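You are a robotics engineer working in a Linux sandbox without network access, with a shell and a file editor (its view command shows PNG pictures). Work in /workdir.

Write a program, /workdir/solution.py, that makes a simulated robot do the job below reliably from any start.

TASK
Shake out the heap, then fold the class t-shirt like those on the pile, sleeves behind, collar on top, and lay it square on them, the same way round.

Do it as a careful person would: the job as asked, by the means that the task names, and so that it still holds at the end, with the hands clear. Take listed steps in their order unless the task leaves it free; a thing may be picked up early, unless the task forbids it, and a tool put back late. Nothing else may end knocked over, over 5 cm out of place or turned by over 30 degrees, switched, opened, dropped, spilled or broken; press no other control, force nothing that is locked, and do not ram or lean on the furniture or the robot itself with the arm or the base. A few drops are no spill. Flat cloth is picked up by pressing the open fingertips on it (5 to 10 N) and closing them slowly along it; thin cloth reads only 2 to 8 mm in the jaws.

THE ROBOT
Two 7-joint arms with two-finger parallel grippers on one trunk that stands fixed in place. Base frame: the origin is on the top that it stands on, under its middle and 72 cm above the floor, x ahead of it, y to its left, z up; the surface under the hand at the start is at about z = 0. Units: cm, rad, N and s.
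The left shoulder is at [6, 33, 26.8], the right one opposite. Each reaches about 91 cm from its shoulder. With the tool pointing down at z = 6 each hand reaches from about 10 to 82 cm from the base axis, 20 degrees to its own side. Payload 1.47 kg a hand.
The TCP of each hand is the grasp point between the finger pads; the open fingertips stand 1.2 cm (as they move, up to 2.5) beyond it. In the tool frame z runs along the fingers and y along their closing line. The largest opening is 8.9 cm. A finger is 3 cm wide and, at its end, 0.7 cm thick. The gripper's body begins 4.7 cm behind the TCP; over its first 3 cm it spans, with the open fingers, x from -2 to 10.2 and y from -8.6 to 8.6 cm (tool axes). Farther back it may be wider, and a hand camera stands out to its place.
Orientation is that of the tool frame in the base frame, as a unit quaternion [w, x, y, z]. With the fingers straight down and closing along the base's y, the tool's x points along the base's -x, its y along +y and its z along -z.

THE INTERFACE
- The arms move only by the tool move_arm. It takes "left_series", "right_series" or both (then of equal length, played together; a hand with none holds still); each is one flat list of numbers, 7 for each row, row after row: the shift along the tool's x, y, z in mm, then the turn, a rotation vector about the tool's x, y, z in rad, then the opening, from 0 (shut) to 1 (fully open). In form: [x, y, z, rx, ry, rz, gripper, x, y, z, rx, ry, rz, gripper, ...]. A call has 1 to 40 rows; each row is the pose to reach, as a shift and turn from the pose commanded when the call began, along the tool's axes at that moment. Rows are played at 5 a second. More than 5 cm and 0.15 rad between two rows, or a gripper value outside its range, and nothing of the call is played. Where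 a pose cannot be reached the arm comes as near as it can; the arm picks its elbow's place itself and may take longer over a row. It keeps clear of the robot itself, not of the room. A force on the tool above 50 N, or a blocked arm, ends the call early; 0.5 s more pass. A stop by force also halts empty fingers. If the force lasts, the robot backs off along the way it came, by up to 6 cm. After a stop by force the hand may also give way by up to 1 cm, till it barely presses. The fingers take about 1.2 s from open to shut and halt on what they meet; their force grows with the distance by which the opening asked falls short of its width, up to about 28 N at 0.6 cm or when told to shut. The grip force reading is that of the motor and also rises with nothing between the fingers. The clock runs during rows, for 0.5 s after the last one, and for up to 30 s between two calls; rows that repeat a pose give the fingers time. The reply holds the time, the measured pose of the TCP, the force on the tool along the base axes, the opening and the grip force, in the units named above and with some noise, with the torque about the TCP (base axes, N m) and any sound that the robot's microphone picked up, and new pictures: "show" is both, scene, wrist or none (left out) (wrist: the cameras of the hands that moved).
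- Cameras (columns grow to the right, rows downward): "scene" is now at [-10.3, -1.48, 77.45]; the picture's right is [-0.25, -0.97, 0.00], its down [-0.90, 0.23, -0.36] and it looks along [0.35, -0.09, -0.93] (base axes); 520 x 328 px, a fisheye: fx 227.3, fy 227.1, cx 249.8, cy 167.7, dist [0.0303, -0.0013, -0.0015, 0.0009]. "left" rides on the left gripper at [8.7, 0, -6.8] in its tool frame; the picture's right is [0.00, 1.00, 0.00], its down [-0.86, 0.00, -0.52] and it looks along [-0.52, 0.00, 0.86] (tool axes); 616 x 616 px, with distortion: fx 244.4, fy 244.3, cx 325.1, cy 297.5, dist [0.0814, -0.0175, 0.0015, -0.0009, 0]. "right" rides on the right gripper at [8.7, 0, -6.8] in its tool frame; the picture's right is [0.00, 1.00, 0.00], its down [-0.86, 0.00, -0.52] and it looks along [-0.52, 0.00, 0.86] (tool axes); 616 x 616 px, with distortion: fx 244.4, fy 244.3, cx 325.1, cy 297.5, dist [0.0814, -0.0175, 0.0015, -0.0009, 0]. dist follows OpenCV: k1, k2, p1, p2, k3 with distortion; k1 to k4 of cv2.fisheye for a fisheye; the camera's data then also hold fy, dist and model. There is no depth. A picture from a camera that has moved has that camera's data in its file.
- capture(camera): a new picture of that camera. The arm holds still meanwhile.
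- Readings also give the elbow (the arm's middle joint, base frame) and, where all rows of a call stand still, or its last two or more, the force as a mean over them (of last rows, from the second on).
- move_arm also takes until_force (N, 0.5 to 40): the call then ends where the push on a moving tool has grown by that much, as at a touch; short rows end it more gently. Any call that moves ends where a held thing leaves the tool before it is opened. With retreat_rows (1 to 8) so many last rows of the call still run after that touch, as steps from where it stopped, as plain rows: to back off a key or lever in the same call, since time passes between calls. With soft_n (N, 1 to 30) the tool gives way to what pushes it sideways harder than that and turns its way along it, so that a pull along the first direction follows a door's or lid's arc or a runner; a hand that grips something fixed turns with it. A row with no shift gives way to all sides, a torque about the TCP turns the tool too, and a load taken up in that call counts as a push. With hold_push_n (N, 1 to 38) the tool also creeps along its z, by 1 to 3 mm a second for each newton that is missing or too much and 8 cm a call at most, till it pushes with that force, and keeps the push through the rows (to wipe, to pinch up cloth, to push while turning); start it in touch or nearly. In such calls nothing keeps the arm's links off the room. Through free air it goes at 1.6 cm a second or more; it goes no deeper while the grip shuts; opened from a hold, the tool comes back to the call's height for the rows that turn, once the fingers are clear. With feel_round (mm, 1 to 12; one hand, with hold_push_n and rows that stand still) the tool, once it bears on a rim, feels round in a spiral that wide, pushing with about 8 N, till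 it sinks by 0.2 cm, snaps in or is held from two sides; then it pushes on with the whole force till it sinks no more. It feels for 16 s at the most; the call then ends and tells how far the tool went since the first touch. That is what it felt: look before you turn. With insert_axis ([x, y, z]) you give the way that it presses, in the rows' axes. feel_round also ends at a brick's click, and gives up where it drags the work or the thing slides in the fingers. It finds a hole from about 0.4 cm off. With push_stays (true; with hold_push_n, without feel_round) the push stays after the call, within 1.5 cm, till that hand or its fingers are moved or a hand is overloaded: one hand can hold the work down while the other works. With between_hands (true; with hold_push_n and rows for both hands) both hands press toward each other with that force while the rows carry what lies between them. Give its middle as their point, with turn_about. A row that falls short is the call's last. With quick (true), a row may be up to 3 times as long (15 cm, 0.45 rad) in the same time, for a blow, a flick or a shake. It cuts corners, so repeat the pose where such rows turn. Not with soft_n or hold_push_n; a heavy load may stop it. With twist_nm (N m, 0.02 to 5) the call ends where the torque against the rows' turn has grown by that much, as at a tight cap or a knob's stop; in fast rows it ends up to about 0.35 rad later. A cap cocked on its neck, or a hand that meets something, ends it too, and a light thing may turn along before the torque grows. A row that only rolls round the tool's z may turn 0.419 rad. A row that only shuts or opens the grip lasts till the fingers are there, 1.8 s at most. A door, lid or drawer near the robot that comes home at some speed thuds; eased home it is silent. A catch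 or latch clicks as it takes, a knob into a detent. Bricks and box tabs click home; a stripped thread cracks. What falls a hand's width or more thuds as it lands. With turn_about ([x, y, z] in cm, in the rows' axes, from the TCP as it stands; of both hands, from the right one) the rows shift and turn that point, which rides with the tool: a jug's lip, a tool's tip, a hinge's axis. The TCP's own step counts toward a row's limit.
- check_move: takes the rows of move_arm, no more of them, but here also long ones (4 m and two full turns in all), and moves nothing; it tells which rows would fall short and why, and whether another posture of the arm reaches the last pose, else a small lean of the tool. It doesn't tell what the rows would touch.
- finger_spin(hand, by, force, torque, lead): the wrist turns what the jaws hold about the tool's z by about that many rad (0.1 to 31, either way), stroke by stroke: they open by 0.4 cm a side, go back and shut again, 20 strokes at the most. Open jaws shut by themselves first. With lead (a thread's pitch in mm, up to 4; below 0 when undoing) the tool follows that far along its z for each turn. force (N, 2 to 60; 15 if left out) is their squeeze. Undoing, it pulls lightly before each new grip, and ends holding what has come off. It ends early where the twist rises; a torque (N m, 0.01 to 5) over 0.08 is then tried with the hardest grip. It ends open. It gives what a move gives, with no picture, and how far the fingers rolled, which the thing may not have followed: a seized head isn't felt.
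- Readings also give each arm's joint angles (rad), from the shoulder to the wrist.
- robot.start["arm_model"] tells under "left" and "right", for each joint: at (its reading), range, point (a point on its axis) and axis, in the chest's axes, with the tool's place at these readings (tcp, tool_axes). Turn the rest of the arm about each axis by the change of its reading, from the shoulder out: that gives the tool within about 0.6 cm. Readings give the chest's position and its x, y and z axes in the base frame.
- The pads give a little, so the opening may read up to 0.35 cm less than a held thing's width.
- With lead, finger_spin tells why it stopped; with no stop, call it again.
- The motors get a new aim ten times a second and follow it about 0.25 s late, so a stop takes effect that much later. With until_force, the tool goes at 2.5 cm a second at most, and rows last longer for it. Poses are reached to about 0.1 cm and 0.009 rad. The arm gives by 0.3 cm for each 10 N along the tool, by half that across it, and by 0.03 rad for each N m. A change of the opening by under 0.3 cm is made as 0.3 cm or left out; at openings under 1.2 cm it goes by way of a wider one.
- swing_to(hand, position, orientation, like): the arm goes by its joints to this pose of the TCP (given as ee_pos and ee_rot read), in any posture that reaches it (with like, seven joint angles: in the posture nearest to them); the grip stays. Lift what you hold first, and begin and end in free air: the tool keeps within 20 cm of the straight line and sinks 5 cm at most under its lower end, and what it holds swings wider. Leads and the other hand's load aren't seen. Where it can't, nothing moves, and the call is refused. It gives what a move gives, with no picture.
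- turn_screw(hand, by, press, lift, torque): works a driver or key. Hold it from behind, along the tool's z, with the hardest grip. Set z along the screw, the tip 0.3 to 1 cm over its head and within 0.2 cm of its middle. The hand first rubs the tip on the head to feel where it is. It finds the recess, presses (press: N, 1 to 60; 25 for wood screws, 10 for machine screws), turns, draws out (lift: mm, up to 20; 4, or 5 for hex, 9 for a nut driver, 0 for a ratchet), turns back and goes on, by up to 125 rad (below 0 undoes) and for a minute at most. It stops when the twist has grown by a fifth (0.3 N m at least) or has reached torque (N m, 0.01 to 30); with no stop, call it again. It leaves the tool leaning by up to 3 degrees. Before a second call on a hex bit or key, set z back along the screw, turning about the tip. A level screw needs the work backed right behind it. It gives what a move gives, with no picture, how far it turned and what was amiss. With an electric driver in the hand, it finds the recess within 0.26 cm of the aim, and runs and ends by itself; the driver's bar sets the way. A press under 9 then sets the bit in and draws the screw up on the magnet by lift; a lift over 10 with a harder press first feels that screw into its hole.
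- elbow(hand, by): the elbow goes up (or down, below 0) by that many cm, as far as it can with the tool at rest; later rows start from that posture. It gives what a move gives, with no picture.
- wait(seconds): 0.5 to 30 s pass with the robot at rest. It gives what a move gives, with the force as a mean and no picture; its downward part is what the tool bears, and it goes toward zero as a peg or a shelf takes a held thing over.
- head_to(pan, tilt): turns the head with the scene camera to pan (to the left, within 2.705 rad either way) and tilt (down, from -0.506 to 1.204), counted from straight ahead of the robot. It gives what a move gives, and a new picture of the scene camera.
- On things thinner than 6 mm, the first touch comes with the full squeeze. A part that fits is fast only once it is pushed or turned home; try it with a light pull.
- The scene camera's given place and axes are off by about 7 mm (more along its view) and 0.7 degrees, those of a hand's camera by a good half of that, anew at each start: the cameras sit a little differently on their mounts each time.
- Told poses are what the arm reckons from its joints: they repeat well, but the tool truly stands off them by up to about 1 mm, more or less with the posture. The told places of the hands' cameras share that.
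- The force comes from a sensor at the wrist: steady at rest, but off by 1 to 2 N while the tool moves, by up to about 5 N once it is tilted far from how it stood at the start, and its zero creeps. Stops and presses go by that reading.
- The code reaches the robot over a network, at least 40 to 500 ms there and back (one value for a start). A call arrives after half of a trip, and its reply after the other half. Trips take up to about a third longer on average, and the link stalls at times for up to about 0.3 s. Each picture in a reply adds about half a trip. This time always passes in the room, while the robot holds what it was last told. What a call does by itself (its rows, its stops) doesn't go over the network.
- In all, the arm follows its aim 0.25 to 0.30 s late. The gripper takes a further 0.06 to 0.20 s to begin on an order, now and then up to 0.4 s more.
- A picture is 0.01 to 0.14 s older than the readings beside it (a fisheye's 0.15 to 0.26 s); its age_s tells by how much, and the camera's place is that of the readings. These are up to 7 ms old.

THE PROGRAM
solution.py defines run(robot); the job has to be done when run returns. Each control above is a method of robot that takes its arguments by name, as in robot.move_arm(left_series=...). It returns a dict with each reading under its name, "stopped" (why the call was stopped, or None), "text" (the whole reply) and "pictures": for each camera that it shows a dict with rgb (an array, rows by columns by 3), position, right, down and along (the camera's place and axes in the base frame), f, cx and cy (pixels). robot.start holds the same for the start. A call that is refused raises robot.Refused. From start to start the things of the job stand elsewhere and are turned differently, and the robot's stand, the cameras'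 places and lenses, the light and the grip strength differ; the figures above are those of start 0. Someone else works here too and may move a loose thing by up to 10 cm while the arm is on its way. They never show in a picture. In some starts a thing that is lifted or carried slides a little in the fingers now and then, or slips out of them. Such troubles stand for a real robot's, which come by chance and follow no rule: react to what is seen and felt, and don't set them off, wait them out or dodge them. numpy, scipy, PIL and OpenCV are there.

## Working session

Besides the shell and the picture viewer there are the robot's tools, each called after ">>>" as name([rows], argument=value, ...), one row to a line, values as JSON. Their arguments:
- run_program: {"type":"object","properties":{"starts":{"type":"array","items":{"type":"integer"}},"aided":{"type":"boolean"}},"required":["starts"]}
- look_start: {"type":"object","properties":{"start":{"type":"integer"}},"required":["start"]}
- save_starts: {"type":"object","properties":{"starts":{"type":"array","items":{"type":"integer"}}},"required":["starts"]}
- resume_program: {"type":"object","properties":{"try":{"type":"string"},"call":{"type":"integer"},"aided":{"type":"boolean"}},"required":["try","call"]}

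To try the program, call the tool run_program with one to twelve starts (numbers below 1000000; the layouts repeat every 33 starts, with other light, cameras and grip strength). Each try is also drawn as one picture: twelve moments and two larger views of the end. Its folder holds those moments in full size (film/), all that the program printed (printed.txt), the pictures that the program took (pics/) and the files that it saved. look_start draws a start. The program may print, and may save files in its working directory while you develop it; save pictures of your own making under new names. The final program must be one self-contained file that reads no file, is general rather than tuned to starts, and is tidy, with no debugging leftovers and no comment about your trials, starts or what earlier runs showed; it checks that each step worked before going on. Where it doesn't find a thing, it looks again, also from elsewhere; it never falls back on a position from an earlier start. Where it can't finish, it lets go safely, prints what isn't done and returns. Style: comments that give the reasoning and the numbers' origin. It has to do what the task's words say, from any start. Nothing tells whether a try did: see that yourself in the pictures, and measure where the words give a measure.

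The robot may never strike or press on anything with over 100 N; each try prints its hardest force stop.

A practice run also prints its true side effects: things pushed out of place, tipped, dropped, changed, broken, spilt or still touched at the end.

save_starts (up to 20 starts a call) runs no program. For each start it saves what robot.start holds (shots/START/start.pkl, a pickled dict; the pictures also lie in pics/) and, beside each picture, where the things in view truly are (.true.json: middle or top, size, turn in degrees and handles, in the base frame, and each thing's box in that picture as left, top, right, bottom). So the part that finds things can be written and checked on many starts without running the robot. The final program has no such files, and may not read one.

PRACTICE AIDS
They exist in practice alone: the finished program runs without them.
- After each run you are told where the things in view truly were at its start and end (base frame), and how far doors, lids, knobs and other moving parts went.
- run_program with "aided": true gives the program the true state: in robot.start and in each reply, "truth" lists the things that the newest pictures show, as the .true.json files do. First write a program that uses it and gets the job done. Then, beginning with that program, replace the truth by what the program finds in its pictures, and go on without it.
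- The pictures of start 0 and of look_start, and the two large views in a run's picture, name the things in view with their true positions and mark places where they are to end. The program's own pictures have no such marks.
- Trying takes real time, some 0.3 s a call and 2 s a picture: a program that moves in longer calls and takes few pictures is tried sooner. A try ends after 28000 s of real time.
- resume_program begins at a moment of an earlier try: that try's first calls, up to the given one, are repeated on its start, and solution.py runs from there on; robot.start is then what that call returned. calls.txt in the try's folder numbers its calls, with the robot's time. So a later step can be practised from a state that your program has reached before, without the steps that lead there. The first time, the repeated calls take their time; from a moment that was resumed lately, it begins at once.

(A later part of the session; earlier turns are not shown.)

```bash
cd /workdir; cat src/g_lay.py src/h_fold.py src/i_pile.py
```

```text
# ---------------------------------------------------------------- laying it flat

# Tracks for the hem, by the side that the left hand is on. The first pose is for shaking; then the collar
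# is brought to the table, which it meets at the frame's origin, and the shirt is laid down over 39 cm.
# Where the hands come toward the robot, the shirt is drawn up over the table's edge.
LAYS = {1: np.array([(6, 44.3), (-2, 43.3), (1, 39.3), (19, 21.3), (39, 0.5)]),
        -1: np.array([(18, 44.3), (6, 41.3), (-4, 30.3), (-4, 26.3), (8, 19.3), (39, 0.5)])}
TURNING = np.array([(4, 42.3), (1, 39.3), (12, 20), (30, 0.5)])  # lays down no more than the hem's half smoothly
HALF_SHIRT = np.array([(2, 4), (4, 14), (6, 17.5), (8, 21), (15, 19), (15, 15), (21, 15), (27, 15), (33, 15), (39, 15), (39, 5)])
SLEEVE = 15.0  # from the line of a side's fold to the sleeve's tip
SHIRT = np.r_[HALF_SHIRT, HALF_SHIRT * [1, -1], patch(5, 37, 9)]  # its points as it is laid


def squared(points, frame, first=0.15, last=0.85):
    """The frame set on the cloth's rear edge and along its middle line; and the cloth's length and width.

    The middle line is taken between these shares of its length.
    """
    local = frame.local(points)
    stations = local[:, 0].min() + np.ptp(local[:, 0]) * np.linspace(first, last, 9)
    right, left = edges(local, stations)
    slope, offset = np.polyfit(stations, (left + right) / 2, 1)
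    frame, width = Frame(frame.place([0, offset]), frame.angle + np.arctan(slope)), np.median(left - right)
    back, front = edges(frame.local(points)[:, ::-1], np.linspace(-0.4, 0.4, 9) * width)
    return Frame(frame.place([np.nanmedian(back), 0]), frame.angle), np.nanmax(front) - np.nanmedian(back), width


def tuck(start, inward, high, beyond=0.0):
    """A local way that folds cloth under along the ridge in the pinch.

    The hand rises at 45 degrees over the part that stays, till the rest hangs free. It comes back the same way,
    so the rest is laid down first. At the end the fingers lean, so that the ridge falls outward when let go.
    """
    heights = high * np.array([0, 0.25, 0.5, 0.75, 1, 0.8, 0.6, 0.4, 0.25, 0.12, 0])
    return_share = np.clip(np.arange(-4, 7) / 6, 0, 1)
    xy = start + np.outer(heights - beyond * return_share, inward)
    z = np.maximum(heights + 0.3 * return_share, np.r_[ON_CLOTH, [0.9] * 10])
    return pose(at_height(xy, z), heading(inward) + np.pi / 2, np.outer(0.3 * np.minimum(1.5 * return_share, 1), inward))


def either_way(first, second, apart=False):
    """The options of giving two local ways to the hands; if they work close together, with the cameras outward."""
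    turns = [[np.pi * (along(way[0, TURN]) @ (other - way)[0, :2] > 0)] if apart else [0, np.pi]
             for way, other in ((first, second), (second, first))]
    return [dict(zip(hands, (first + pose(turn=a), second + pose(turn=b))))
            for hands in (HANDS, HANDS[::-1]) for a in turns[0] for b in turns[1]]


class Layer(Opener):
    def plan_laying(self):
        half, self.laying = self.room.pile.width / 2, {}
        # The folds as they will lie in the frame of a lay, by the lowest and the highest pose of the hands.
        folds = [either_way(*(tuck((a, s * half), (0, -s), SLEEVE)[[0, 4]] for a in (3.5, 38))) for s in (1, -1)]
        folds.append(either_way(*(tuck((22, s * (half - 2.3)), (-1, 0), 19)[[0, 4]] for s in (1, -1)), apart=True))
        pinched = [(a, s * b) for a, b in ((4.5, half), (39, HEM / 2)) for s in (1, -1)]
        for side, track in LAYS.items():
            def cost(frames):
                line = frames.place([(-3, b) for b in np.linspace(-16, 16, 7)])
                over_table = np.maximum(self.room.table.inside(line[..., 1:-1, :]).max(-1) + 0.5, 0)
                return np.maximum(1 - self.room.for_hanging(line).min(-1), 0) + (side < 0) * over_table

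            stages = [[abreast(track, HEM / 2, side, turns) for turns in IN_OR_OUT]]
            frame, margin = self.place_for(SHIRT, stages + folds, cost, pinched)
            self.laying[side] = (frame, side, track, margin)
        # Where the shirt can be laid one way only, it may first have to lie so that the hands can change corners.
        worse = min(LAYS, key=lambda side: self.laying[side][3])
        if self.laying[worse][3] < -3.5:
            plans = []
            for side in (1, -1):
                stages = [[abreast(track, HEM / 2, s, turns) for turns in IN_OR_OUT]
                          for track, s in (([(TURNING[-1, 0], ON_CLOTH)], -side), (TURNING, side))]
                frame, margin = self.place_for(patch(6, 31, 14), stages, pinched=[(30, HEM / 2), (30, -HEM / 2)])
                plans.append((frame, side, TURNING, margin))
            self.laying[worse] = max(plans, key=lambda plan: plan[3])

    def lay_by_hem(self, edge, length, face_up):
        """Lifts the shirt by the corners of its hem, shakes it and lays it down with its print up.

        face_up tells which face of the hem is up now, None if that is not known. Returns the view of the shirt,
        whether it now lies where it can be folded, and face_up as it should then be.
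        """
        half, options, costs, plans = length / 2 - 1.9, [], [], []
        corners = edge.local(self.room.table.onto(edge.place([(INSET, half), (INSET, -half)])))
        for side in (1, -1):
            for flip in (False, True) if face_up is None else (not face_up,):
                # The face that lay below comes to look back from the hem; the face that looks ahead is laid below.
                frame, laid, track, _ = self.laying[side if flip else -side]
                for turns in IN_OR_OUT:
                    start = abreast([(corners[:, 0].max(), ON_CLOTH)], half, side, turns)
                    start = edge.ways({h: changed(way, tip=[way[0, 0], np.clip(way[0, 1], *corners[::-1, 1]), ON_CLOTH])
                                       for h, way in start.items()})
                    slack = frame.ways(abreast(track[:1], min(np.ptp(corners[:, 1]), HEM) / 2 - 0.5, laid, turns))
                    lay = joined(slack, frame.ways(abreast(finer(track, 2), HEM / 2, laid, turns)))
                    for h in HANDS:
                        lay[h] = changed(lay[h], turn=start[h][0, TURN] + wrap(lay[h][0, TURN] - start[h][0, TURN]))
                    ways = joined(start, swing(at_row(start, 0), at_row(lay, 0)), at_row(lay, slice(1, None)))
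                    options.append({h: facing(h, way) for h, way in ways.items()})
                    # Turning the shirt over leaves its hem doubled, so it is not done on a guess.
                    costs.append(4 * (track is TURNING) + 2 * flip)
                    plans.append((frame, track is not TURNING, None if face_up is None else face_up != (laid == side)))
        longest = max(len(option["left"]) for option in options)
        options = [{h: resampled(way, np.arange(longest)) for h, way in option.items()} for option in options]
        k, ways, room = self.choose(options, costs, from_pinch(longest))
        if room < -2.5:
            raise Setback("there is no room to lift the shirt by its hem")
        frame, final, face_up = plans[k]
        self.pinch(at_row(ways, 0), inward=edge.place([15, 0]))
        self.move(at_row(ways, slice(1, 6)))
        ways = self.stretch(at_row(ways, slice(6, None)))
        if final:
            self.shake(along(frame.angle))
        self.move(at_row(ways, slice(1, None)))
        self.let_go(*HANDS)
        return self.look(frame.place(SHIRT)), final, face_up

    @staticmethod
    def lies_flat(view, edge):
        """The shirt's frame on its hem and its width, if its body lies smooth and with the print up."""
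        frame, length, width = squared(view.points, edge, 0.08, 0.5)
        right, left = edges(frame.local(view.points), np.linspace(0.05, 0.85, 17) * length)
        outer = np.array([left, -right]) - width / 2
        # A T-shirt is about 1.35 times as long as its body is wide. A doubled hem or sleeve does no harm:
        # it falls open when it hangs.
        whole = 1.19 < length / width < 1.48 and np.abs(outer[:, :10]).max() < 2.5 and outer[:, 10:].min() > -3
        if whole and abs(width - HEM - 3.5) < 2.5 and view.shows_print() and abs(frame.local(view.picture)[:, 1].mean()) < 2.5:
            return frame, width
        return None

    def lay_flat(self, view):
        """From any heap to the shirt lying flat with its print up; returns the view, and what lies_flat gives."""
        lays, in_place, face_up = 0, False, None
        for _ in range(9):
            hem = self.find_hem(view.points)
            flat = hem and in_place and self.lies_flat(view, hem[0])
            if flat:
                return view, *flat
            if hem and lays < 3:
                # The top of a shirt that is not laid out at full length may be folded over its print.
                if view.shows_print() or hem[0].local(view.points)[:, 0].max() > 36:
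                    face_up = view.shows_print()
                (view, in_place, face_up), lays = self.lay_by_hem(*hem, face_up), lays + 1
            else:
                view, in_place, lays, face_up = self.open_out(view), False, 0, None
        raise Setback("the shirt does not come to lie flat")


# ---------------------------------------------------------------- folding

# Soft cloth that is turned over by its edge stays doubled where the fingers held it. So each fold is pinched
# along its own line instead, and what lies beyond is tucked under.
SIDE_SPAN = 3.5
DEEP_SPAN = 6.0  # so wide a pinch raises a ridge that takes in the layers below
STYLE = dict(deep=6.0, taper=0.6)


def straight(stations, places):
    """How far places lie at most from a straight line over stations."""
    return np.abs(places - np.polyval(np.polyfit(stations, places, 1), stations)).max() if np.isfinite(places).all() else np.inf


class Folder(Layer):
    def tuck_under(self, frame, options, span):
        """Pinches with both hands and plays the option, of local tucks, that has most room."""
        _, ways, room = self.choose([frame.ways(option) for option in options], give=from_pinch(11), enough=1.5, tries=8)
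        if room < -2:
            raise Setback("the hands have no room to fold the shirt")
        self.pinch(at_row(ways, 0), span)
        self.move(at_row(ways, slice(1, 5)), step=3)
        self.move(at_row(ways, slice(5, None)), step=2)
        self.let_go(*HANDS, span=span)

    def fold_side(self, view, frame, side, at_hem, at_collar):
        """Tucks one side under with its sleeve; returns the view of the shirt.

        The pinches lie at_hem from the other side's edge, and at_collar from the middle of the collar.
        """
        for _ in range(2):
            local = frame.local(view.points) * [1, side]
            back, top = np.percentile(local[:, 0], [1, 100])
            collar = np.mean(edges(local, top - np.array([1.5, 2.2, 2.9])))
            lines = np.array([np.mean(edges(local, back + np.array([3, 5, 7]))[0]) + at_hem, collar + at_collar])
            # The fingers, 3 cm wide, stand just inside the hem, and inside the shoulder's slope.
            ends = edges(local[:, ::-1], lines + [0, SIDE_SPAN / 2])
            starts = np.array([(ends[0, 0] + 2, side * lines[0]), (ends[1, 1] - 1.7, side * lines[1])])
            if not np.isfinite(starts).all():
                break
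            starts = frame.local(self.room.table.onto(frame.place(starts)))
            self.tuck_under(frame, either_way(*(tuck(start, (0, -side), SLEEVE) for start in starts)), SIDE_SPAN)
            view = self.look(frame.place(patch(back, top, 16)), level=0.8)
            stations = np.linspace(back + 3, top - 6, 12)
            other, folded = edges(frame.local(view.points) * [1, side], stations)
            if straight(stations, folded) < 1.2 and abs(np.mean((folded - other)[:4]) - at_hem) < 2 and view.shows_print():
                return view
        raise Setback("a side of the shirt does not stay folded under")

    def fold_in_half(self, view, frame):
        """Tucks the lower half under the chest; returns where the packet should lie, heading toward its fold."""
        frame, length, _ = squared(view.points, frame)
        # The bend takes some of the length, and the pile's rounded edges are seen about 0.5 cm short.
        fold = length - self.room.pile.length - 1.7
        right, left = np.mean(edges(frame.local(view.points), fold + np.array([-1, 0, 1])), 1)
        # A doubled hem falls open by up to 2.5 cm; at the end the packet is drawn straight by 1 cm.
        ways = [tuck((fold, b), (1, 0), max(fold, 18.5), 1.0) for b in (left - 2.2, right + 2.2)]
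        self.tuck_under(frame, either_way(*ways, apart=True), STYLE["deep"])
        return Frame(frame.place([(length + fold) / 2 - 3, 0]), frame.angle + np.pi)

    def fold(self, view, frame, width):
        # The flaps sag outward while the halves hang, most at the sleeves, so the strip is made a little narrow
        # there. The second tuck draws the first fold out by 0.8 cm and itself ends 0.6 cm inside its pinch.
        half = self.room.pile.width / 2
        view = self.fold_side(view, frame, 1, width / 2 + half + 0.1, half - STYLE["taper"] / 2 - 0.8)
        view = self.fold_side(view, frame, -1, 2 * half + 1.0, half - STYLE["taper"] / 2 + 0.3)
        return self.fold_in_half(view, frame)


# ---------------------------------------------------------------- onto the pile

# The mast stands between the place for folding and the pile, and cloth held in two hands cannot pass it;
# held in one, the packet would fall apart. So it is pushed past the mast, lying flat, and lifted from there.
ON_PACKET = 0.6  # the height of its layers under the fingers
FOLD_INSET = 2.5  # the pinch lies this far inside the fold, with the outer finger just beyond it
MAST_X = -5.0  # where the mast stands at the height of the wrists


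def outline(length, width):
    """Local points round a rectangle's edge."""
    points = patch(-length / 2, length / 2, width / 2)
    return points[np.any(np.abs(points) > [0.49 * length, 0.49 * width], 1)]


class Packet:
    """The folded shirt as seen: its frame lies in the middle and heads toward the fold."""

    def __init__(self, view, near):
        frame, self.length, self.width = squared(view.points, near)
        back = frame.local(view.points)[:, 0].min()  # the tips of the collar
        front = np.nanmedian(edges(frame.local(view.points)[:, ::-1], np.linspace(-0.35, 0.35, 7) * self.width)[1])
        self.frame, self.length, self.view = Frame(frame.place([(back + front) / 2, 0]), frame.angle), front - back, view
        self.edge = outline(self.length, self.width)

    def faults(self, pile):
        """What keeps it from passing as neatly folded."""
        local = self.frame.local(self.view.points)
        checks = {"is not of the pile's size": max(abs(self.length - pile.length - 0.7), abs(self.width - pile.width - 0.7)) < 2.2,
                  "has cloth sticking out": (np.abs(local) - [self.length / 2, self.width / 2]).max() < 2.0,
                  "is not square": self.view.area(self.view.mask) > 0.85 * self.length * self.width,
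                  "does not show its print": self.view.shows_print()}
        return [fault for fault, passed in checks.items() if not passed]

    def holds(self, track, side, turns, lean=0.0):
        """Local ways of both hands at the ends of the fold; lean swings the fingertips toward the collar."""
        return {h: changed(way, lean=np.multiply.outer(lean, [-1, 0]))
                for h, way in abreast(track, self.width / 2 - 2.2, side, turns).items()}


class Piler(Folder):
    def see_packet(self, near):
        packet = Packet(self.look(near.place(patch(-11, 11, 10)), level=1.5), near)
        faults = packet.faults(self.room.pile)
        if faults:
            raise Setback("the folded shirt " + " and ".join(faults))
        return packet

    def gates(self):
        """Frames in the gaps between the post and the pedestals, heading toward the pile's side of the robot."""
        for shoulder in SHOULDER.values():
            pedestal = shoulder[:2]
            middle = unit(pedestal) * (np.linalg.norm(pedestal) + POST_RADIUS - PEDESTAL_RADIUS) / 2
            yield Frame(middle, heading(left_of(pedestal) * np.sign(left_of(pedestal)[0] * self.room.pile.frame.origin[0])))

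    def find_station(self, packet):
        """A gate, and a place beyond it where both hands get at the packet's fold."""
        pile, plans = self.room.pile, []
        beyond, front = np.sign(pile.frame.origin[0] - MAST_X), packet.length / 2 - FOLD_INSET
        options = [packet.holds([(front, ON_PACKET)], side, (np.pi, np.pi)) for side in (1, -1)]
        for gate in self.gates():
            def fit(frames):
                way = [Frame(gate.origin + share * (frames.origin - gate.origin),
                             gate.angle + share ** 2 * wrap(frames.angle - gate.angle)) for share in (0.4, 0.7, 1)]
                firm = self.room.table.inside(frames.place([(front, b) for b in (-7, 7)])).min(-1) - 3
                return np.min([self.room.for_sliding(step.place(packet.edge)).min(-1) + 1.5 for step in way] + [firm], 0)

            def cost(frames):
                corners = frames.place([(front, b) for b in (-packet.width / 2, packet.width / 2)])
                wrong_side = np.maximum(3 - beyond * (corners[..., 0] - MAST_X), 0).max(-1)
                return (wrong_side + 0.7 * np.abs(wrap(frames.angle + np.pi - pile.frame.angle))
                        + 0.5 * np.abs(wrap(frames.angle - gate.angle)) + 0.04 * np.linalg.norm(frames.origin - gate.origin, axis=-1))

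            station, margin = self.room.best_frame(fit, (0, 0), [options], gate.place([12, 0]), 16, cost, enough=2.5)
            plans.append((margin - cost(station), gate, station))
        return max(plans, key=lambda plan: plan[0])[1:]

    def slide(self, hand, way, step):
        """Presses the open fingertips on the packet with 4 N, which makes it follow them as a whole."""
        self.touch_down({hand: way[0]})
        self.play({hand: [self.where(hand)] * 5}, hold_push_n=4)
        for first in range(1, len(way), 4):
            self.straighten(hand)
            part = way[first:first + 4] + pose((self.where(hand) - way[0])[Z] * UP)
            if not self.go({hand: part}, step=step, hold_push_n=4):
                break
        self.let_go(hand, span=way[0, OPENING])

    def push(self, packet, goals):
        """Slides the packet over the table through the frames in goals."""
        lead = 3.0  # the fingers stand this far ahead of its middle, so that they mostly pull

        def margins(ways):
            (way,) = ways.values()
            turned = np.pi * (np.cos(way[..., :1, TURN] - packet.frame.angle) < 0)
            cloth = self.room.for_sliding(Frame(way[..., :2], way[..., TURN] + turned).place(packet.edge - [lead, 0]))
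            return np.concatenate([self.margins(ways), cloth + 1.5], -1)

        frames = [packet.frame] + goals
        keys = pose([at_height(frame.origin, ON_PACKET) for frame in frames], np.unwrap([frame.angle for frame in frames]), opening=7)
        way = resampled(keys, np.linspace(0, len(keys) - 1, 13))
        way[:, :2] += lead * along(way[:, TURN])
        give = np.outer([0] + [1] * 11 + [0], (2, 0, 0.2, 0, 0)) + (0, 0, 0, 0.15, 0.02)
        options = [{h: facing(h, way + pose(turn=turn))} for h in HANDS for turn in (0, np.pi)]
        _, ways, room = self.choose(options, give=give, enough=1.5, margins=margins)
        if room < -2.5:
            raise Setback("there is no room to push the packet along")
        self.slide(*next(iter(ways.items())), step=2)

    def tow(self, packet):
        """Brings the packet to its station, through the gap between the post and a pedestal; returns it as then seen."""
        gate, station = self.find_station(packet)
        for _ in range(6):
            if np.linalg.norm(packet.frame.origin - station.origin) < 1.5 and abs(wrap(packet.frame.angle - station.angle)) < 0.12:
                break
            ahead, aside = gate.local(packet.frame.origin)
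            if ahead > -6 or gate.local(station.origin)[0] < -17:
                goals = [station]
            elif abs(aside) < 6 and abs(wrap(packet.frame.angle - gate.angle)) < 0.35:
                goals = [Frame(gate.place([-6, 0]), gate.angle), station]
            else:
                # The mouth of the gate, or as near to it as the table allows.
                mouths = Frame(gate.place([(-17, b) for b in range(-5, 6)]), np.full(11, gate.angle))
                rooms = np.minimum(self.room.for_sliding(mouths.place(packet.edge)).min(-1), 1.5)
                goals = [mouths[np.argmax(rooms - 0.1 * np.abs(np.arange(-5, 6)))]]
            self.push(packet, goals)
            packet = self.see_packet(goals[-1])
        return packet

    def lift_onto_pile(self, packet):
        """Lifts the packet by its fold and lays it on the pile, collar first."""
        pile, start = self.room.pile, packet.frame
        target = Frame(pile.frame.origin, start.angle + wrap(pile.frame.angle + np.pi - start.angle))
        front, hang = packet.length / 2 - FOLD_INSET, packet.length - FOLD_INSET - 0.5
        shares = np.linspace(0, 1, 7)
        lay = np.c_[front - (hang + 0.5) * (1 - shares), pile.height + 2 + (hang - 1) * (1 - shares)]
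        lay = np.vstack([lay[0] + [0, 2.5], lay])
        options, costs = [], []
        for side in (1, -1):
            # Near the mast the wrists have to stay back while the fingertips reach the collar's end.
            for turns, lean, bulge in [(t, l, b) for t in IN_OR_OUT for l in (0, 0.5, 1.0) for b in (0, 8)]:
                lift = start.ways(packet.holds([(front, z) for z in (ON_PACKET, 7, 14, 21)], side, turns))
                end = target.ways(packet.holds(lay, side, turns, lean + (0.35 - lean) * np.r_[0, shares] ** 2))
                for h in HANDS:
                    end[h] = changed(end[h], turn=lift[h][0, TURN] + target.angle - start.angle)
                carry = swing(at_row(lift, -1), at_row(end, 0))
                away = pose(np.outer(bulge * np.sin(np.linspace(0, np.pi, 5)), [np.sign(pile.frame.origin[0] - MAST_X), 0, 0]))
                ways = joined(lift, {h: way + away for h, way in carry.items()}, at_row(end, slice(1, None)))
                options.append({h: facing(h, way) for h, way in ways.items()})
                costs.append(0.5 * lean + 0.03 * bulge + 1.5 * np.count_nonzero(np.equal(turns, 0)))
        give = np.array([AT_PINCH] + [(0, 0, 0.2, 0.3, 0.5)] * 13 + [(0, 0, 0.12, 0.2, 0.3)] * 2)
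        _, ways, room = self.choose(options, costs, give, enough=1.5, tries=8)
        if room < -2:
            raise Setback("there is no room to lift the packet onto the pile")
        self.slung = ways
        self.pinch(at_row(ways, 0), STYLE["deep"])
        for part, step in ((slice(1, 4), 3), (slice(4, 9), 3), (slice(9, None), 2)):
            self.move(at_row(ways, part), step=step)
        self.let_go(*HANDS, span=STYLE["deep"])
```

```bash
cd /workdir; cat dev/dbg.py dev/e12.py; cat dev/mocks.sh dev/lg.sh dev/cl.sh dev/vs.py; cat /tmp/dbgm.py
```

```text
# ---- development only
import time, pickle, sys, os
_T0 = time.time(); _N = [0]; LIMIT = [1e9]
class Overtime(BaseException): pass
def LOG(*a):
    open('log.txt', 'a').write(' '.join(str(x) for x in a) + '\n')
def F(a, k=1): return ','.join(f'{v:.{k}f}' for v in np.ravel(a))
def who(n=2, skip=('go', 'play', 'call', 'move', '_logged', 'who', 'wrapper')):
    fr = sys._getframe(1); names = []
    while fr and len(names) < n:
        if fr.f_code.co_name not in skip and fr.f_code.co_name[0] not in '_<': names.append(fr.f_code.co_name)
        fr = fr.f_back
    return '<'.join(names)
_call = Arms.call
def _logged(self, name, **kw):
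    if time.time() - _T0 > LIMIT[0]: raise Overtime()
    l = _call(self, name, **kw); _N[0] += 1
    LOG(f"{_N[0]} [{time.time()-_T0:.0f} t={l['t']:.1f} c={time.process_time():.0f}] {who()} " + ' '.join(f"{h[0].upper()} {F(self.where(h)[:6])} w{l[h+'_grip_width']} F{l[h+'_wrist_force'][2]:.0f} q{F(l[h+'_joint angles'])}" for h in HANDS), (l.get('stopped') or '')[:150], ' '.join(x[:200] for x in l['text'].split('\n') if 'short' in x))
    return l
Arms.call = _logged
def truth(r, tag=''):
    T = [t for t in r.get('truth', []) if 'teal' in t['name']]
    if not T: return None
    T = T[0]; LOG(f"   truth {tag} own {T['own_corners']} neck {T['neck']} open {T['lies_open']} top {T['top_z']} corners {T['corners']}"); return T
def ident(robot):
    for s in range(33):
        d = pickle.load(open(f'/workdir/shots/{s}/start.pkl', 'rb'))
        if np.allclose(d['left_ee_pos'], robot.start['left_ee_pos'], atol=.1) and np.allclose(d['right_ee_pos'], robot.start['right_ee_pos'], atol=.1): return s
_V = [0]
def snap(view, tag, marks=(), half=32):
    c = view.colours; g = np.exp(c[..., 2]); im = np.clip(np.stack([g * np.exp(c[..., 1]), g, g * np.exp(c[..., 0])], -1) * 1.15, 0, 255).astype('u1')
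    im[~view.seen] = 40
    if hasattr(view, 'mask'):
        im[view.mask & ~ndimage.binary_erosion(view.mask)] = (255, 255, 0)
        if view.area(view.mask) < 600 and max(box(view.points)[2:]) < 30: half = 20
    im = np.ascontiguousarray(im)
    for m in marks:
        i = (np.asarray(m)[:2] - view.grid.corner) / view.grid.cell; cv2.circle(im, (int(i[1]), int(i[0])), 1, (0, 0, 255), -1)
    n = im.shape[0] // 2; k = min(n, int(half / view.grid.cell)); im = im[n - k:n + k, n - k:n + k][::-1, ::-1]
    _V[0] += 1; cv2.imwrite(f'v{_V[0]:02d}_{tag}.png', im)
def after(cls, name, f):
    o = getattr(cls, name)
    def wrapper(self, *a, **k):
        r = o(self, *a, **k); f(self, r, *a); return r
    setattr(cls, name, wrapper)
def _looked(self, view, *a):
    if view is None: LOG('   nothing seen'); return
    T = truth(self.shot, 'look')
    snap(view, f'{_N[0]}' + who(1)[:9], T['own_corners'] + [T['neck']] if T else ())
after(Eyes, 'look', _looked)
def _picture(self, camera):
    self.shot = self.robot.capture(camera=camera); _N[0] += 1; return self.shot['pictures'][camera]
Arms.picture = _picture
def _chosen(self, r, *a):
    lean = max(np.linalg.norm(w[0, LEAN]) for w in r[1].values())
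    if who(1) not in ('let_go', 'measure_pile') and (r[2] < .9 or who(1) in ('lift_onto_pile',)): LOG('   room', who(1), ''.join(h[0] for h in r[1]), r[0], round(float(r[2]), 1), 'lean0', F(lean, 2))
after(Hands, 'choose', _chosen)
after(Hands, 'find_way', lambda self, r, *a: r[1] > 1.2 and LOG('   lack', ''.join(h[0] for h in r[0]), F(r[1])))
_lf = Layer.lies_flat
def _flat(view, edge):
    r = _lf(view, edge); f, l, w = squared(view.points, edge, .08, .5); a, b = edges(f.local(view.points), np.linspace(.05, .85, 9) * l)
    LOG('   flat' if r else '   notflat', F([l, w]), 'print', len(view.picture) // 16, F(f.local(view.picture).mean(0) - [l, 0]) if len(view.picture) else '', F(b, 0), F(-a, 0)); return r
Layer.lies_flat = staticmethod(_flat)
def rough(view):
    g = view.colours[..., 2]; m = ndimage.binary_erosion(view.mask & view.teal, iterations=5); w = lambda s: ndimage.gaussian_filter(g * m, s) / (ndimage.gaussian_filter(m * 1., s) + 1e-6)
    return np.percentile(np.abs(w(2) - w(10))[m], [90, 99]) * 100
_pf = Packet.faults
def _faults(self, pile):
    r = _pf(self, pile); loc = self.frame.local(self.view.points); v = self.view
    LOG('   packet', F(self.frame.origin, 0), F(np.degrees(wrap(self.frame.angle)), 0), 'LW', F([self.length, self.width]), 'w', F(np.diff(edges(loc, [9, 4.5, 0, -4, -7]), axis=0)), 'out', F((np.abs(loc) - [self.length / 2, self.width / 2]).max(0)),
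        'fill', F(v.area(v.mask) / self.length / self.width, 2), 'pr', F(self.frame.local(v.picture).mean(0)) if len(v.picture) else '', 'rough', F(rough(v), 0)); return r
Packet.faults = _faults
after(Folder, 'fold_side', lambda self, r, v, f, s, *a: LOG('   side', F(np.diff(edges(f.local(r.points), [3, 11, 19, 27, 35]), axis=0)), 'rough', F(rough(r), 0)))
after(Piler, 'find_station', lambda self, r, *a: LOG('   station', F(r[1].origin), F(np.degrees(wrap(r[1].angle)), 0)))
after(Piler, 'pinch', lambda self, r, *a: who(1) in ('tuck_under', 'lift_onto_pile') and LOG('   held', F([self.width(h) for h in HANDS if h in self.holding], 2)))
def guarded(f):
    def run(robot):
        import traceback
        try: f(robot)
        except Overtime: LOG('OVERTIME')
        except Exception: LOG(traceback.format_exc())
    return run
def end_view(j, tag='end'):
    pile = j.room.pile
    hand, q, _ = j.viewpoint(pile.frame.origin + 14 * along(np.arange(12) * np.pi / 6), HANDS, level=3.0)
    pic = j.photograph(hand, q); snap(View([(pic, ())], pile.frame.origin, 7.5, half=20, cell=.125), tag, pile.frame.place(outline(22.9, 18.9)))
    T = truth(j.shot, 'end')
    if T: LOG('END corners', F(pile.frame.local(T['corners'])), 'neck', F(pile.frame.local(T['neck'])), 'top', T['top_z'])
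def keep(j):
    pickle.dump({k: (v if k != 'room' else None) for k, v in dict(table=vars(j.room.table), pile=(j.room.pile.frame.origin, j.room.pile.frame.angle, j.room.pile.length, j.room.pile.width, j.room.pile.height), area=j.last_seen, zone=j.zone).items()}, open('state.pkl', 'wb'))

_f2 = Packet.faults
def _lenient(self, pile):
    r = _f2(self, pile)
    if r: LOG('   FAULT', r)
    return r if max(self.length, self.width) > 30 else []
Packet.faults = _lenient

@guarded
def run(robot):
    j = Piler(robot); sid = ident(robot); k = sid or 0
    STYLE.update(deep=(6.0, 5.0, 7.0)[k % 3])
    if 'VAR' in globals(): STYLE.update({a: b for a, b in VAR.items() if a in STYLE})
    j.survey(); p = j.room.pile
    LOG('pile', F(p.frame.origin), F(np.degrees(p.frame.angle)), F([p.length, p.width, p.height]), *STYLE.values())
    j.plan_opening(); j.plan_laying()
    LOG('final', *[f'{s}: {F(f.origin)} {F(np.degrees(wrap(f.angle)), 0)} {F(m)}' for s, (f, _, _, m) in j.laying.items()])
    j.call('head_to', pan=0 if j.zone[0] > 0 else -2.7, tilt=1.2); LIMIT[0] = 2000
    for attempt in range(6):
        try:
            flat = j.lay_flat(j.look(j.last_seen, level=2.0)); keep(j); LOG('FLAT'); LIMIT[0] += 500
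            packet = j.see_packet(j.fold(*flat)); LOG('PACKET'); break
        except Setback as e:
            LOG('SETBACK', e); j.let_go(*j.holding, rise=3); j.last_seen = j.zone + patch(-25, 25, 25)
    else: return
    LIMIT[0] = 1e9
    j.call('head_to', pan=2.2 if j.zone[0] > 0 else .7, tilt=1.2)
    packet = j.tow(packet); LOG('STATION'); keep(j)
    j.lift_onto_pile(packet)
    end_view(j)
cd /workdir; export OMP_NUM_THREADS=1 OPENBLAS_NUM_THREADS=1; echo "$@" | tr ' ' '\n' | xargs -P2 -I{} sh -c "python3 dev/mock.py {} $MV"
for s in "$@"; do echo "== $s $(grep -v '^[0-9]' /tmp/mock$s/log.txt | grep -v '^pile\|   packet\|^None\|File\|Traceback\|held\|flat\|^FLAT\|   side\|^PACKET\|^STATION\|^bf' | tr -s ' ' | tr '\n' ';' | sed 's/room //g; s/lean0 //g; s/tuck_under/t/g; s/lift_onto_pile/T3/g' | cut -c1-${W:-620}) $(grep '^[0-9]' /tmp/mock$s/log.txt | tail -1 | cut -c1-40)"; done
python3 - "$@" <<'P'
import sys,cv2,numpy as np,os
ims=[cv2.imread(f'/tmp/mock{s}/plan.png') for s in sys.argv[1:] if os.path.exists(f'/tmp/mock{s}/plan.png')]; N=min(5,len(ims)); ims+=[ims[0]*0]*(-len(ims)%N)
cv2.imwrite('v/a.jpg',np.vstack([np.hstack(ims[i:i+N]) for i in range(0,len(ims),N)]))
P
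# lg.sh run starts...: the lines of the log that are not calls, and the calls that stopped
r=$1; shift
for s in "$@"; do echo "== $s: $(sed -e 's/ q[-0-9.,]*//g' runs/${r}_start$s/log.txt | grep -v 'truth look\|^final\|Traceback\|File \|\^\^\|^\[\]' | awk '/^[0-9]+ \[/{n=$1; if ($0 ~ /stopped|short|blocked/ && $0 !~ /as much as was asked/) print substr($0,1,260); next} {print "@" n " " substr($0,1,150)}' | tr -s ' ' | tr '\n' ';')"; done
# cl.sh run start from to [pattern]: calls in short
awk -v a=$3 -v b=$4 '/^[0-9]+ \[/{n=$1} n>=a && n<=b' runs/$1_start$2/log.txt | grep -v 'straighten\|^final' | grep "${5:-.}" | sed -e 's/ q[-0-9.,]*//g; s/ \[[0-9]* t=[0-9.]* c=[0-9]*\]//; s/,-*0\.0,-*0\.0 / /g; s/follow<travel/tr/; s/ F-*[01] / /g; s/ F-*[01]$//; s/ corners .*//' -e 's/L -16.[0-9],2[45].[0-9],4[23].[0-9],-2.8 w[0-9.]*/Lp/; s/L 29.[456],37.[0-9],4[23].[0-9],0.2 w[0-9.]*/Lp/; s/R 29.[456],-37.[0-9],4[23].[0-9],-0.2 w[0-9.]*/Rp/; s/R -16.[0-9],-2[45].[0-9],4[23].[0-9],2.8 w[0-9.]*/Rp/' | cut -c1-${W:-170}
import sys,glob,cv2,numpy as np
# vs.py run size starts... : one row of top views for each start
run=sys.argv[1]; H=int(sys.argv[2]); rows=[]; N=1560//H
for s in sys.argv[3:]:
    s,*sl=s.split(':'); fs=sorted(glob.glob(f'runs/{run}_start{s}/v[0-9]*.png'))
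    if sl: fs=fs[slice(*[int(x) if x else None for x in (sl+[''])[:2]])]
    for f in fs:
        im=cv2.resize(cv2.imread(f),(H,H),interpolation=cv2.INTER_AREA); cv2.putText(im,s+' '+f.split('/')[-1][4:-4],(2,11),0,.42,(255,255,255),1); rows.append(im)
rows+=[rows[0]*0]*(-len(rows)%N)
cv2.imwrite('v/a.jpg',np.vstack([np.hstack(rows[i:i+N]) for i in range(0,len(rows),N)]),[cv2.IMWRITE_JPEG_QUALITY,90])
KINDS='wall below mastH mastA self span j1 roll lean'.split()
def _why(self, r, *a):
    if r[2] < VARW and who(1) != 'let_go':
        m = self.margins(r[1]); names=[h[0]+k for h in ([x for x in self.holding if x not in r[1]]+list(r[1])) for k in KINDS]+['arms']*2
        LOG('   why', who(1), [(i, names[np.argmin(x)], round(float(x.min()),1)) for i,x in enumerate(m) if x.min()<0.3], {h:F(w[0,:6]) for h,w in r[1].items()})
VARW=0
after(Hands,'choose',_why)
```

```bash
cd /workdir; sed -n 258,300p src/c_room.py; cat dev/mock.py; ls runs | tail -40; ls sim state old
```

```text
                frames, penalty = frames[keep], penalty[keep]
                margin = np.minimum(margin[keep], self.for_stage(frames, options))
            order = np.argsort(penalty - margin, kind="stable")
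            return frames[order], margin[order]

        def spread(middles, angles, shifts, turns):
            off = np.stack(np.meshgrid(shifts, shifts, turns, indexing="ij"), -1).reshape(-1, 3)
            angles = (angles[:, None] + off[:, 2]).ravel()
            return Frame((middles[:, None] + off[:, :2]).reshape(-1, 2) - Frame((0, 0), angles).place(heart), angles)

        frames, _ = rate(spread(np.array([middle[:2]], float), np.zeros(1),
                                np.arange(-within, within + 1, 4.0), np.arange(0, 2 * np.pi, np.pi / 12)))
        frames, margin = rate(spread(frames[:8].place(heart), frames.angle[:8], [-1.4, 0, 1.4], [-0.1, -0.05, 0, 0.05, 0.1]))
        return frames[0], float(margin[0])


def ease(ways, margins, give, enough):
    """Bends the hands' ways smoothly till they have enough room; returns them and the price of the bending.

    give: for each pose, the shift and rise (cm), the turn, and the lean toward the camera's side and
    across it (rad) that are each worth 1 cm of room.
    """
    seed = np.array(list(ways.values()))
    count, ahead = seed.shape[1], along(seed[..., TURN])
    shift, rise, turn, pitch, side = np.broadcast_to(give, (count, 5)).T[..., None]
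    kinds = [pose(shift * [1, 0, 0]), pose(shift * [0, 1, 0]), pose(rise * UP), pose(turn=turn[:, 0]),
             pose(lean=pitch * ahead), pose(lean=side * left_of(ahead))]
    moves = np.array([kind * only[:, None, None] for kind in kinds if kind.any() for only in np.eye(len(ways))])
    knots = min(count, 8)
    bumps = np.exp(-(np.linspace(0, knots - 1, count)[:, None] - np.arange(knots)) ** 2)

    def bent(amounts):
        return seed + np.einsum("mhsd,sm->hsd", moves, bumps @ amounts.reshape(knots, -1))

    def lack(plans):
        return np.maximum(enough - margins(dict(zip(ways, np.moveaxis(plans, -3, 0)))), 0)

    def slopes(amounts):
        # A pose's room depends on that pose alone, so one trial for each kind of move serves all poses.
        lacks = lack(bent(amounts) + 0.03 * np.r_[0 * moves[:1], moves])
        by_knot = np.einsum("msg,sk->sgkm", (lacks[1:] - lacks[0]) / 0.03, bumps)
        return np.vstack([by_knot.reshape(-1, len(amounts)), np.eye(len(amounts))])

import sys,pickle,os,json,re,glob,time
# mock.py layout [pile x,y,deg] [k=v ...]: the geometry of a run, with cloth that does what it should
S=int(sys.argv[1]); tag=sys.argv[1]; os.makedirs(f'/tmp/mock{tag}',exist_ok=True)
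code=open('/workdir/solution.py').read(); os.chdir(f'/tmp/mock{tag}'); os.system('rm -f *')
exec(code)
VAR=dict(a.split('=') for a in sys.argv[2:] if '=' in a)
tabs=pickle.load(open('/workdir/dev/tabs.pkl','rb'))
for f in glob.glob('/workdir/runs/0*/state.pkl'):
    n=int(f.split('start')[1].split('/')[0])%33
    if n not in tabs: tabs[n]=pickle.load(open(f,'rb'))['table']
for n in (8,9): tabs.setdefault(n,tabs[13])
PILES={1:(-26.7,-18,-47),3:(-20,-16.3,-70),4:(-18.4,-13.7,-25),5:(-19.7,-14.2,-74),6:(-24.7,-9.8,-30),8:(-22.3,-9.5,-12),9:(-20.2,-7.3,-39),10:(-23.4,-3.1,-66),12:(-19.3,-10.6,-15),13:(-21.6,-9.3,-33),15:(-16.3,-10.3,-51)}
for f in glob.glob(f'/workdir/shots/{S}/pics/*.true.json'):
    for t in json.load(open(f))['things']:
        if 'folded' in t['name']: PILES[S]=(*t.get('centre',t.get('middle'))[:2],t['yaw']+90)
for f in glob.glob('/workdir/runs/01[89]*/state.pkl'):
    o,a=pickle.load(open(f,'rb'))['pile'][:2]; PILES[int(f.split('start')[1].split('/')[0])]=(*o,np.degrees(a))
famA=S in (0,2,7,11,14,28)
P=PILES.get(S,(-23,-8,-45)); P=[eval(a) for a in sys.argv[2:] if ',' in a][0] if any(',' in a for a in sys.argv[2:]) else P
PF=Frame(P[:2],np.radians(P[2]))
CL=[np.array([43,-38.] if famA else [20,2.])+along(np.arange(12)*np.pi/6)*[9,11]]
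def inside(poly,xy):
    g=Grid((0,0),100,.25); im=np.zeros(g.xy.shape[:2],'u1'); cv2.fillPoly(im,[np.round((poly-g.corner)/.25)[:,::-1].astype('i4')],1); i=np.clip(((xy-g.corner)/.25).astype(int),0,799); return im[i[...,0],i[...,1]]>0
class Rob:
    class Refused(Exception): pass
    def __init__(s):
        s.start=pickle.load(open(f'/workdir/shots/{S}/start.pkl','rb')); s.now=dict(s.start); s.a=Arms(s); s.turn={h:s.a.where(h)[TURN] for h in HANDS}; s.t0=time.process_time(); s.T=0
    def reply(s,dt): s.T+=dt; s.now=dict(s.now,t=s.T+time.process_time()-s.t0,stopped=None,text=''); return s.now
    def move_arm(s,show=None,quick=False,**k):
        s.a.now=s.now; s.now=dict(s.now)
        for h in HANDS:
            if h+'_series' not in k: continue
            rows=np.reshape(k[h+'_series'],(-1,7)); p,ax=s.a.measured(h); lim=3 if quick else 1
            d=np.diff(np.r_[np.zeros((1,7)),rows],axis=0); assert np.linalg.norm(d[:,:3],axis=1).max()<=50*lim and len(rows)<=40
            prev=Rotation.identity()
            for r in rows:
                R=Rotation.from_rotvec(r[3:6]); assert (prev.inv()*R).magnitude()<=.15*lim,(prev.inv()*R).magnitude(); prev=R
                A=ax@R.as_matrix(); lean=unit(A[:2,2])*np.arccos(min(1,-A[2,2])); up=Rotation.from_rotvec(at_height(left_of(lean),0)).as_matrix()@A
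                s.turn[h]+=wrap(heading(up[:,0])-s.turn[h]); q=p+ax@r[:3]/10; b=bearing(h,q-24.7*A[:,2])
                if abs(s.turn[h]-b)>3.05 and s.T>4: LOG('!! roll',h,s.turn[h]-b)
            x,y,z,w=Rotation.from_matrix(A).as_quat(); s.now[h+'_ee_pos']=list(q); s.now[h+'_ee_rot']=[w,x,y,z]; s.now[h+'_grip_width']=round(max(rows[-1,6]*8.9,.4),1)
            s.now[h+'_joint angles']=[-b*SIDES[h]]+[0]*5+[(s.turn[h]-b)*SIDES[h]]
        return s.reply(len(rows)*.2+.8)
    def check_move(s,**k): return {'text':'every row is in reach','every row is in reach':1}
    def swing_to(s,**k): return s.reply(1)
    def wait(s,seconds): return s.reply(seconds)
    def head_to(s,**k): return s.reply(2)
    def capture(s,camera):
        t=time.process_time()
        s.a.now=s.now; p,ax=s.a.measured(camera); pic=dict(s.start['pictures'][camera]); pic.update(position=p+ax@[8.7,0,-6.8],right=ax@[0,1,0],down=ax@unit([-.86,0,-.52]),along=ax@unit([-.52,0,.86]),dist=[0]*5)
        v,u=np.mgrid[:616,:616].astype('f4'); rays=pic['along']+((u-pic['cx'])/pic['f'])[...,None]*pic['right']+((v-pic['cy'])/pic['fy'])[...,None]*pic['down']
        hit=lambda z:(pic['position']+rays*((z-pic['position'][2])/np.minimum(rays[...,2:],-.05)))[...,:2]
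        im=np.zeros((616,616,3),'u1')+np.array([190,150,85],'u1'); im[inside(CL[0],hit(.8))]=(45,100,80)
        if len(CL)>1: im[np.linalg.norm(hit(.8)-CL[1],axis=-1)<3]=(210,130,40)
        l=PF.local(hit(5.8)); im[(abs(l[...,0])<10.9)&(abs(l[...,1])<9)]=(45,100,80); im[(abs(l[...,0]+5)<3)&(abs(l[...,1])<4)]=(210,130,40)
        pic['rgb']=im; s.t0+=time.process_time()-t; return dict(s.reply(.4),pictures={camera:pic})
Hands.straighten=lambda *a:False
def sym(p): p=np.array(p,float); return np.r_[p,p[::-1]*[1,-1]]
def tinit(self,v): self.__dict__.update(tabs[S])
Table.__init__=tinit
Eyes.cloth_on_table=lambda self,s:[Grid(CL[0].mean(0),8,1).xy.reshape(-1,2)[::2],PF.place(patch(-11,11,9)).repeat(9,0)]
def hook(cls,name,f):
    o=getattr(cls,name)
    def wrapper(self,*a,**k): f(self,*a,**k); return o(self,*a,**k)
    setattr(cls,name,wrapper)
def put(p,*pr): CL[:]=[p,*pr]
hook(Opener,'draw_out',lambda j,h,w:put(j.drawing[h].place(sym([(-5,1),(5,7),(30,2)]))))
cnt=[0]
def sp(j):
    cnt[0]+=1; CL[0]=j.spreading[0].place(sym([(-1,15),(18,15),(24,22),(27,20)]) if cnt[0]>1 else np.array([(1,8),(22,22),(27,20),(27,-20),(22,-22)]))
hook(Opener,'spread',sp)
T=sym([(-1,5),(3,15),(7,23),(15,20),(15,15.3),(40,15.3)])
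def lk(j,expected,*a,**k):
    if who(1)=='lay_by_hem':
        lk.k=getattr(lk,'k',0)+1
        f=min([p[0] for p in j.laying.values()],key=lambda f:np.abs(f.place(SHIRT)-expected).sum()); put(f.place(T),*[f.place([15,0])]*(('face' not in VAR or lk.k>1) and all(p[2] is not TURNING for p in j.laying.values() if p[0] is f))); lk.f=f; lk.n=0
    if who(1)=='fold_side':
        lk.n+=1; put(lk.f.place(np.clip(T,[-9,-9.],[99,99 if lk.n==1 else 9.])),lk.f.place([15,0]))
    if who(2)=='see_packet<run': put(lk.f.place(np.clip(T,[-9,-9.4],[21.5,9.4])+[3,0]),lk.f.place([18,0]))
_who=who
def who(n=2): return _who(n,('go','play','call','move','_logged','who','wrapper','lk'))
hook(Eyes,'look',lk)
hook(Piler,'push',lambda j,pk,frames:put(frames[-1].place(sym([(-11.2,9.4),(11.2,9.4)])),frames[-1].place([5,0])))
ident=lambda r:S
PUSH=[]
hook(Eyes,'survey',lambda j:globals().__setitem__('J',j))
after(Hands,'choose',lambda j,r,*a:who(1)=='push' and PUSH.extend(r[1].values()))
after(Room,'best_frame',lambda j,r,*a:LOG('bf',F(r[1])))
run(Rob())
if 'J' in globals():
    H=300; g=Grid((0,0) if famA else (8,-2),62,124/H); t=J.room.table; im=np.full(g.xy.shape[:2]+(3,),60,'u1')
    im[t.inside(g.xy)>0]=(110,170,210); im[t.from_walls(g.xy)+3<0]=(200,200,200); im[J.room.pile.outside(g.xy)<0]=(80,130,30)
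    PX=lambda p:tuple(int(v) for v in ((np.asarray(p)[:2]-g.corner)/g.cell)[::-1])
    for h in HANDS: cv2.circle(im,PX(SHOULDER[h]),int(6.5/g.cell),(255,255,255),-1)
    cv2.circle(im,PX((0,0)),int(4.3/g.cell),(0,0,0),-1)
    poly=lambda p,c,cl=True:cv2.polylines(im,[np.array([PX(q) for q in p])],cl,c,1)
    poly(PF.place([(0,0),(11,0)]),(0,0,0))
    for s,(f,*_) in J.laying.items(): poly(f.place(T),(255,0,0) if s>0 else (0,0,255))
    poly(J.spreading[0].place(sym([(-1,15),(18,15),(24,22),(27,20)])),(0,255,255))
    for w in PUSH:
        for q in w[::3]: poly(Frame(q[:2],q[3]).place(sym([(-10.7,9.4),(10.7,9.4)])),(0,90,0))
    if hasattr(J,'slung'):
        for h,w in J.slung.items():
            for q in w: poly([q[:2],flange(q)[:2]],(255,0,255) if h=='left' else (255,255,255))
    im=np.ascontiguousarray(im[::-1,::-1]); cv2.putText(im,tag,(2,14),0,.5,(0,0,255),2); cv2.imwrite('plan.png',im)
012_start4
012_start5
012_start6
012_start8
012_start9
013_start34
014_start34
015_start34
016_start34
017_start34
018_start16
018_start17
018_start18
018_start19
018_start20
018_start21
018_start22
018_start23
018_start24
018_start25
018_start26
018_start27
019_start29
019_start30
019_start31
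019_start32
020_start34
021_start34
022_start0
022_start1
022_start10
022_start13
022_start14
022_start15
022_start2
022_start21
022_start22
022_start3
022_start4
022_start5
old:
s3
src010

sim:
cloth.py
ops.py
t1.py
t2.py

state:
```

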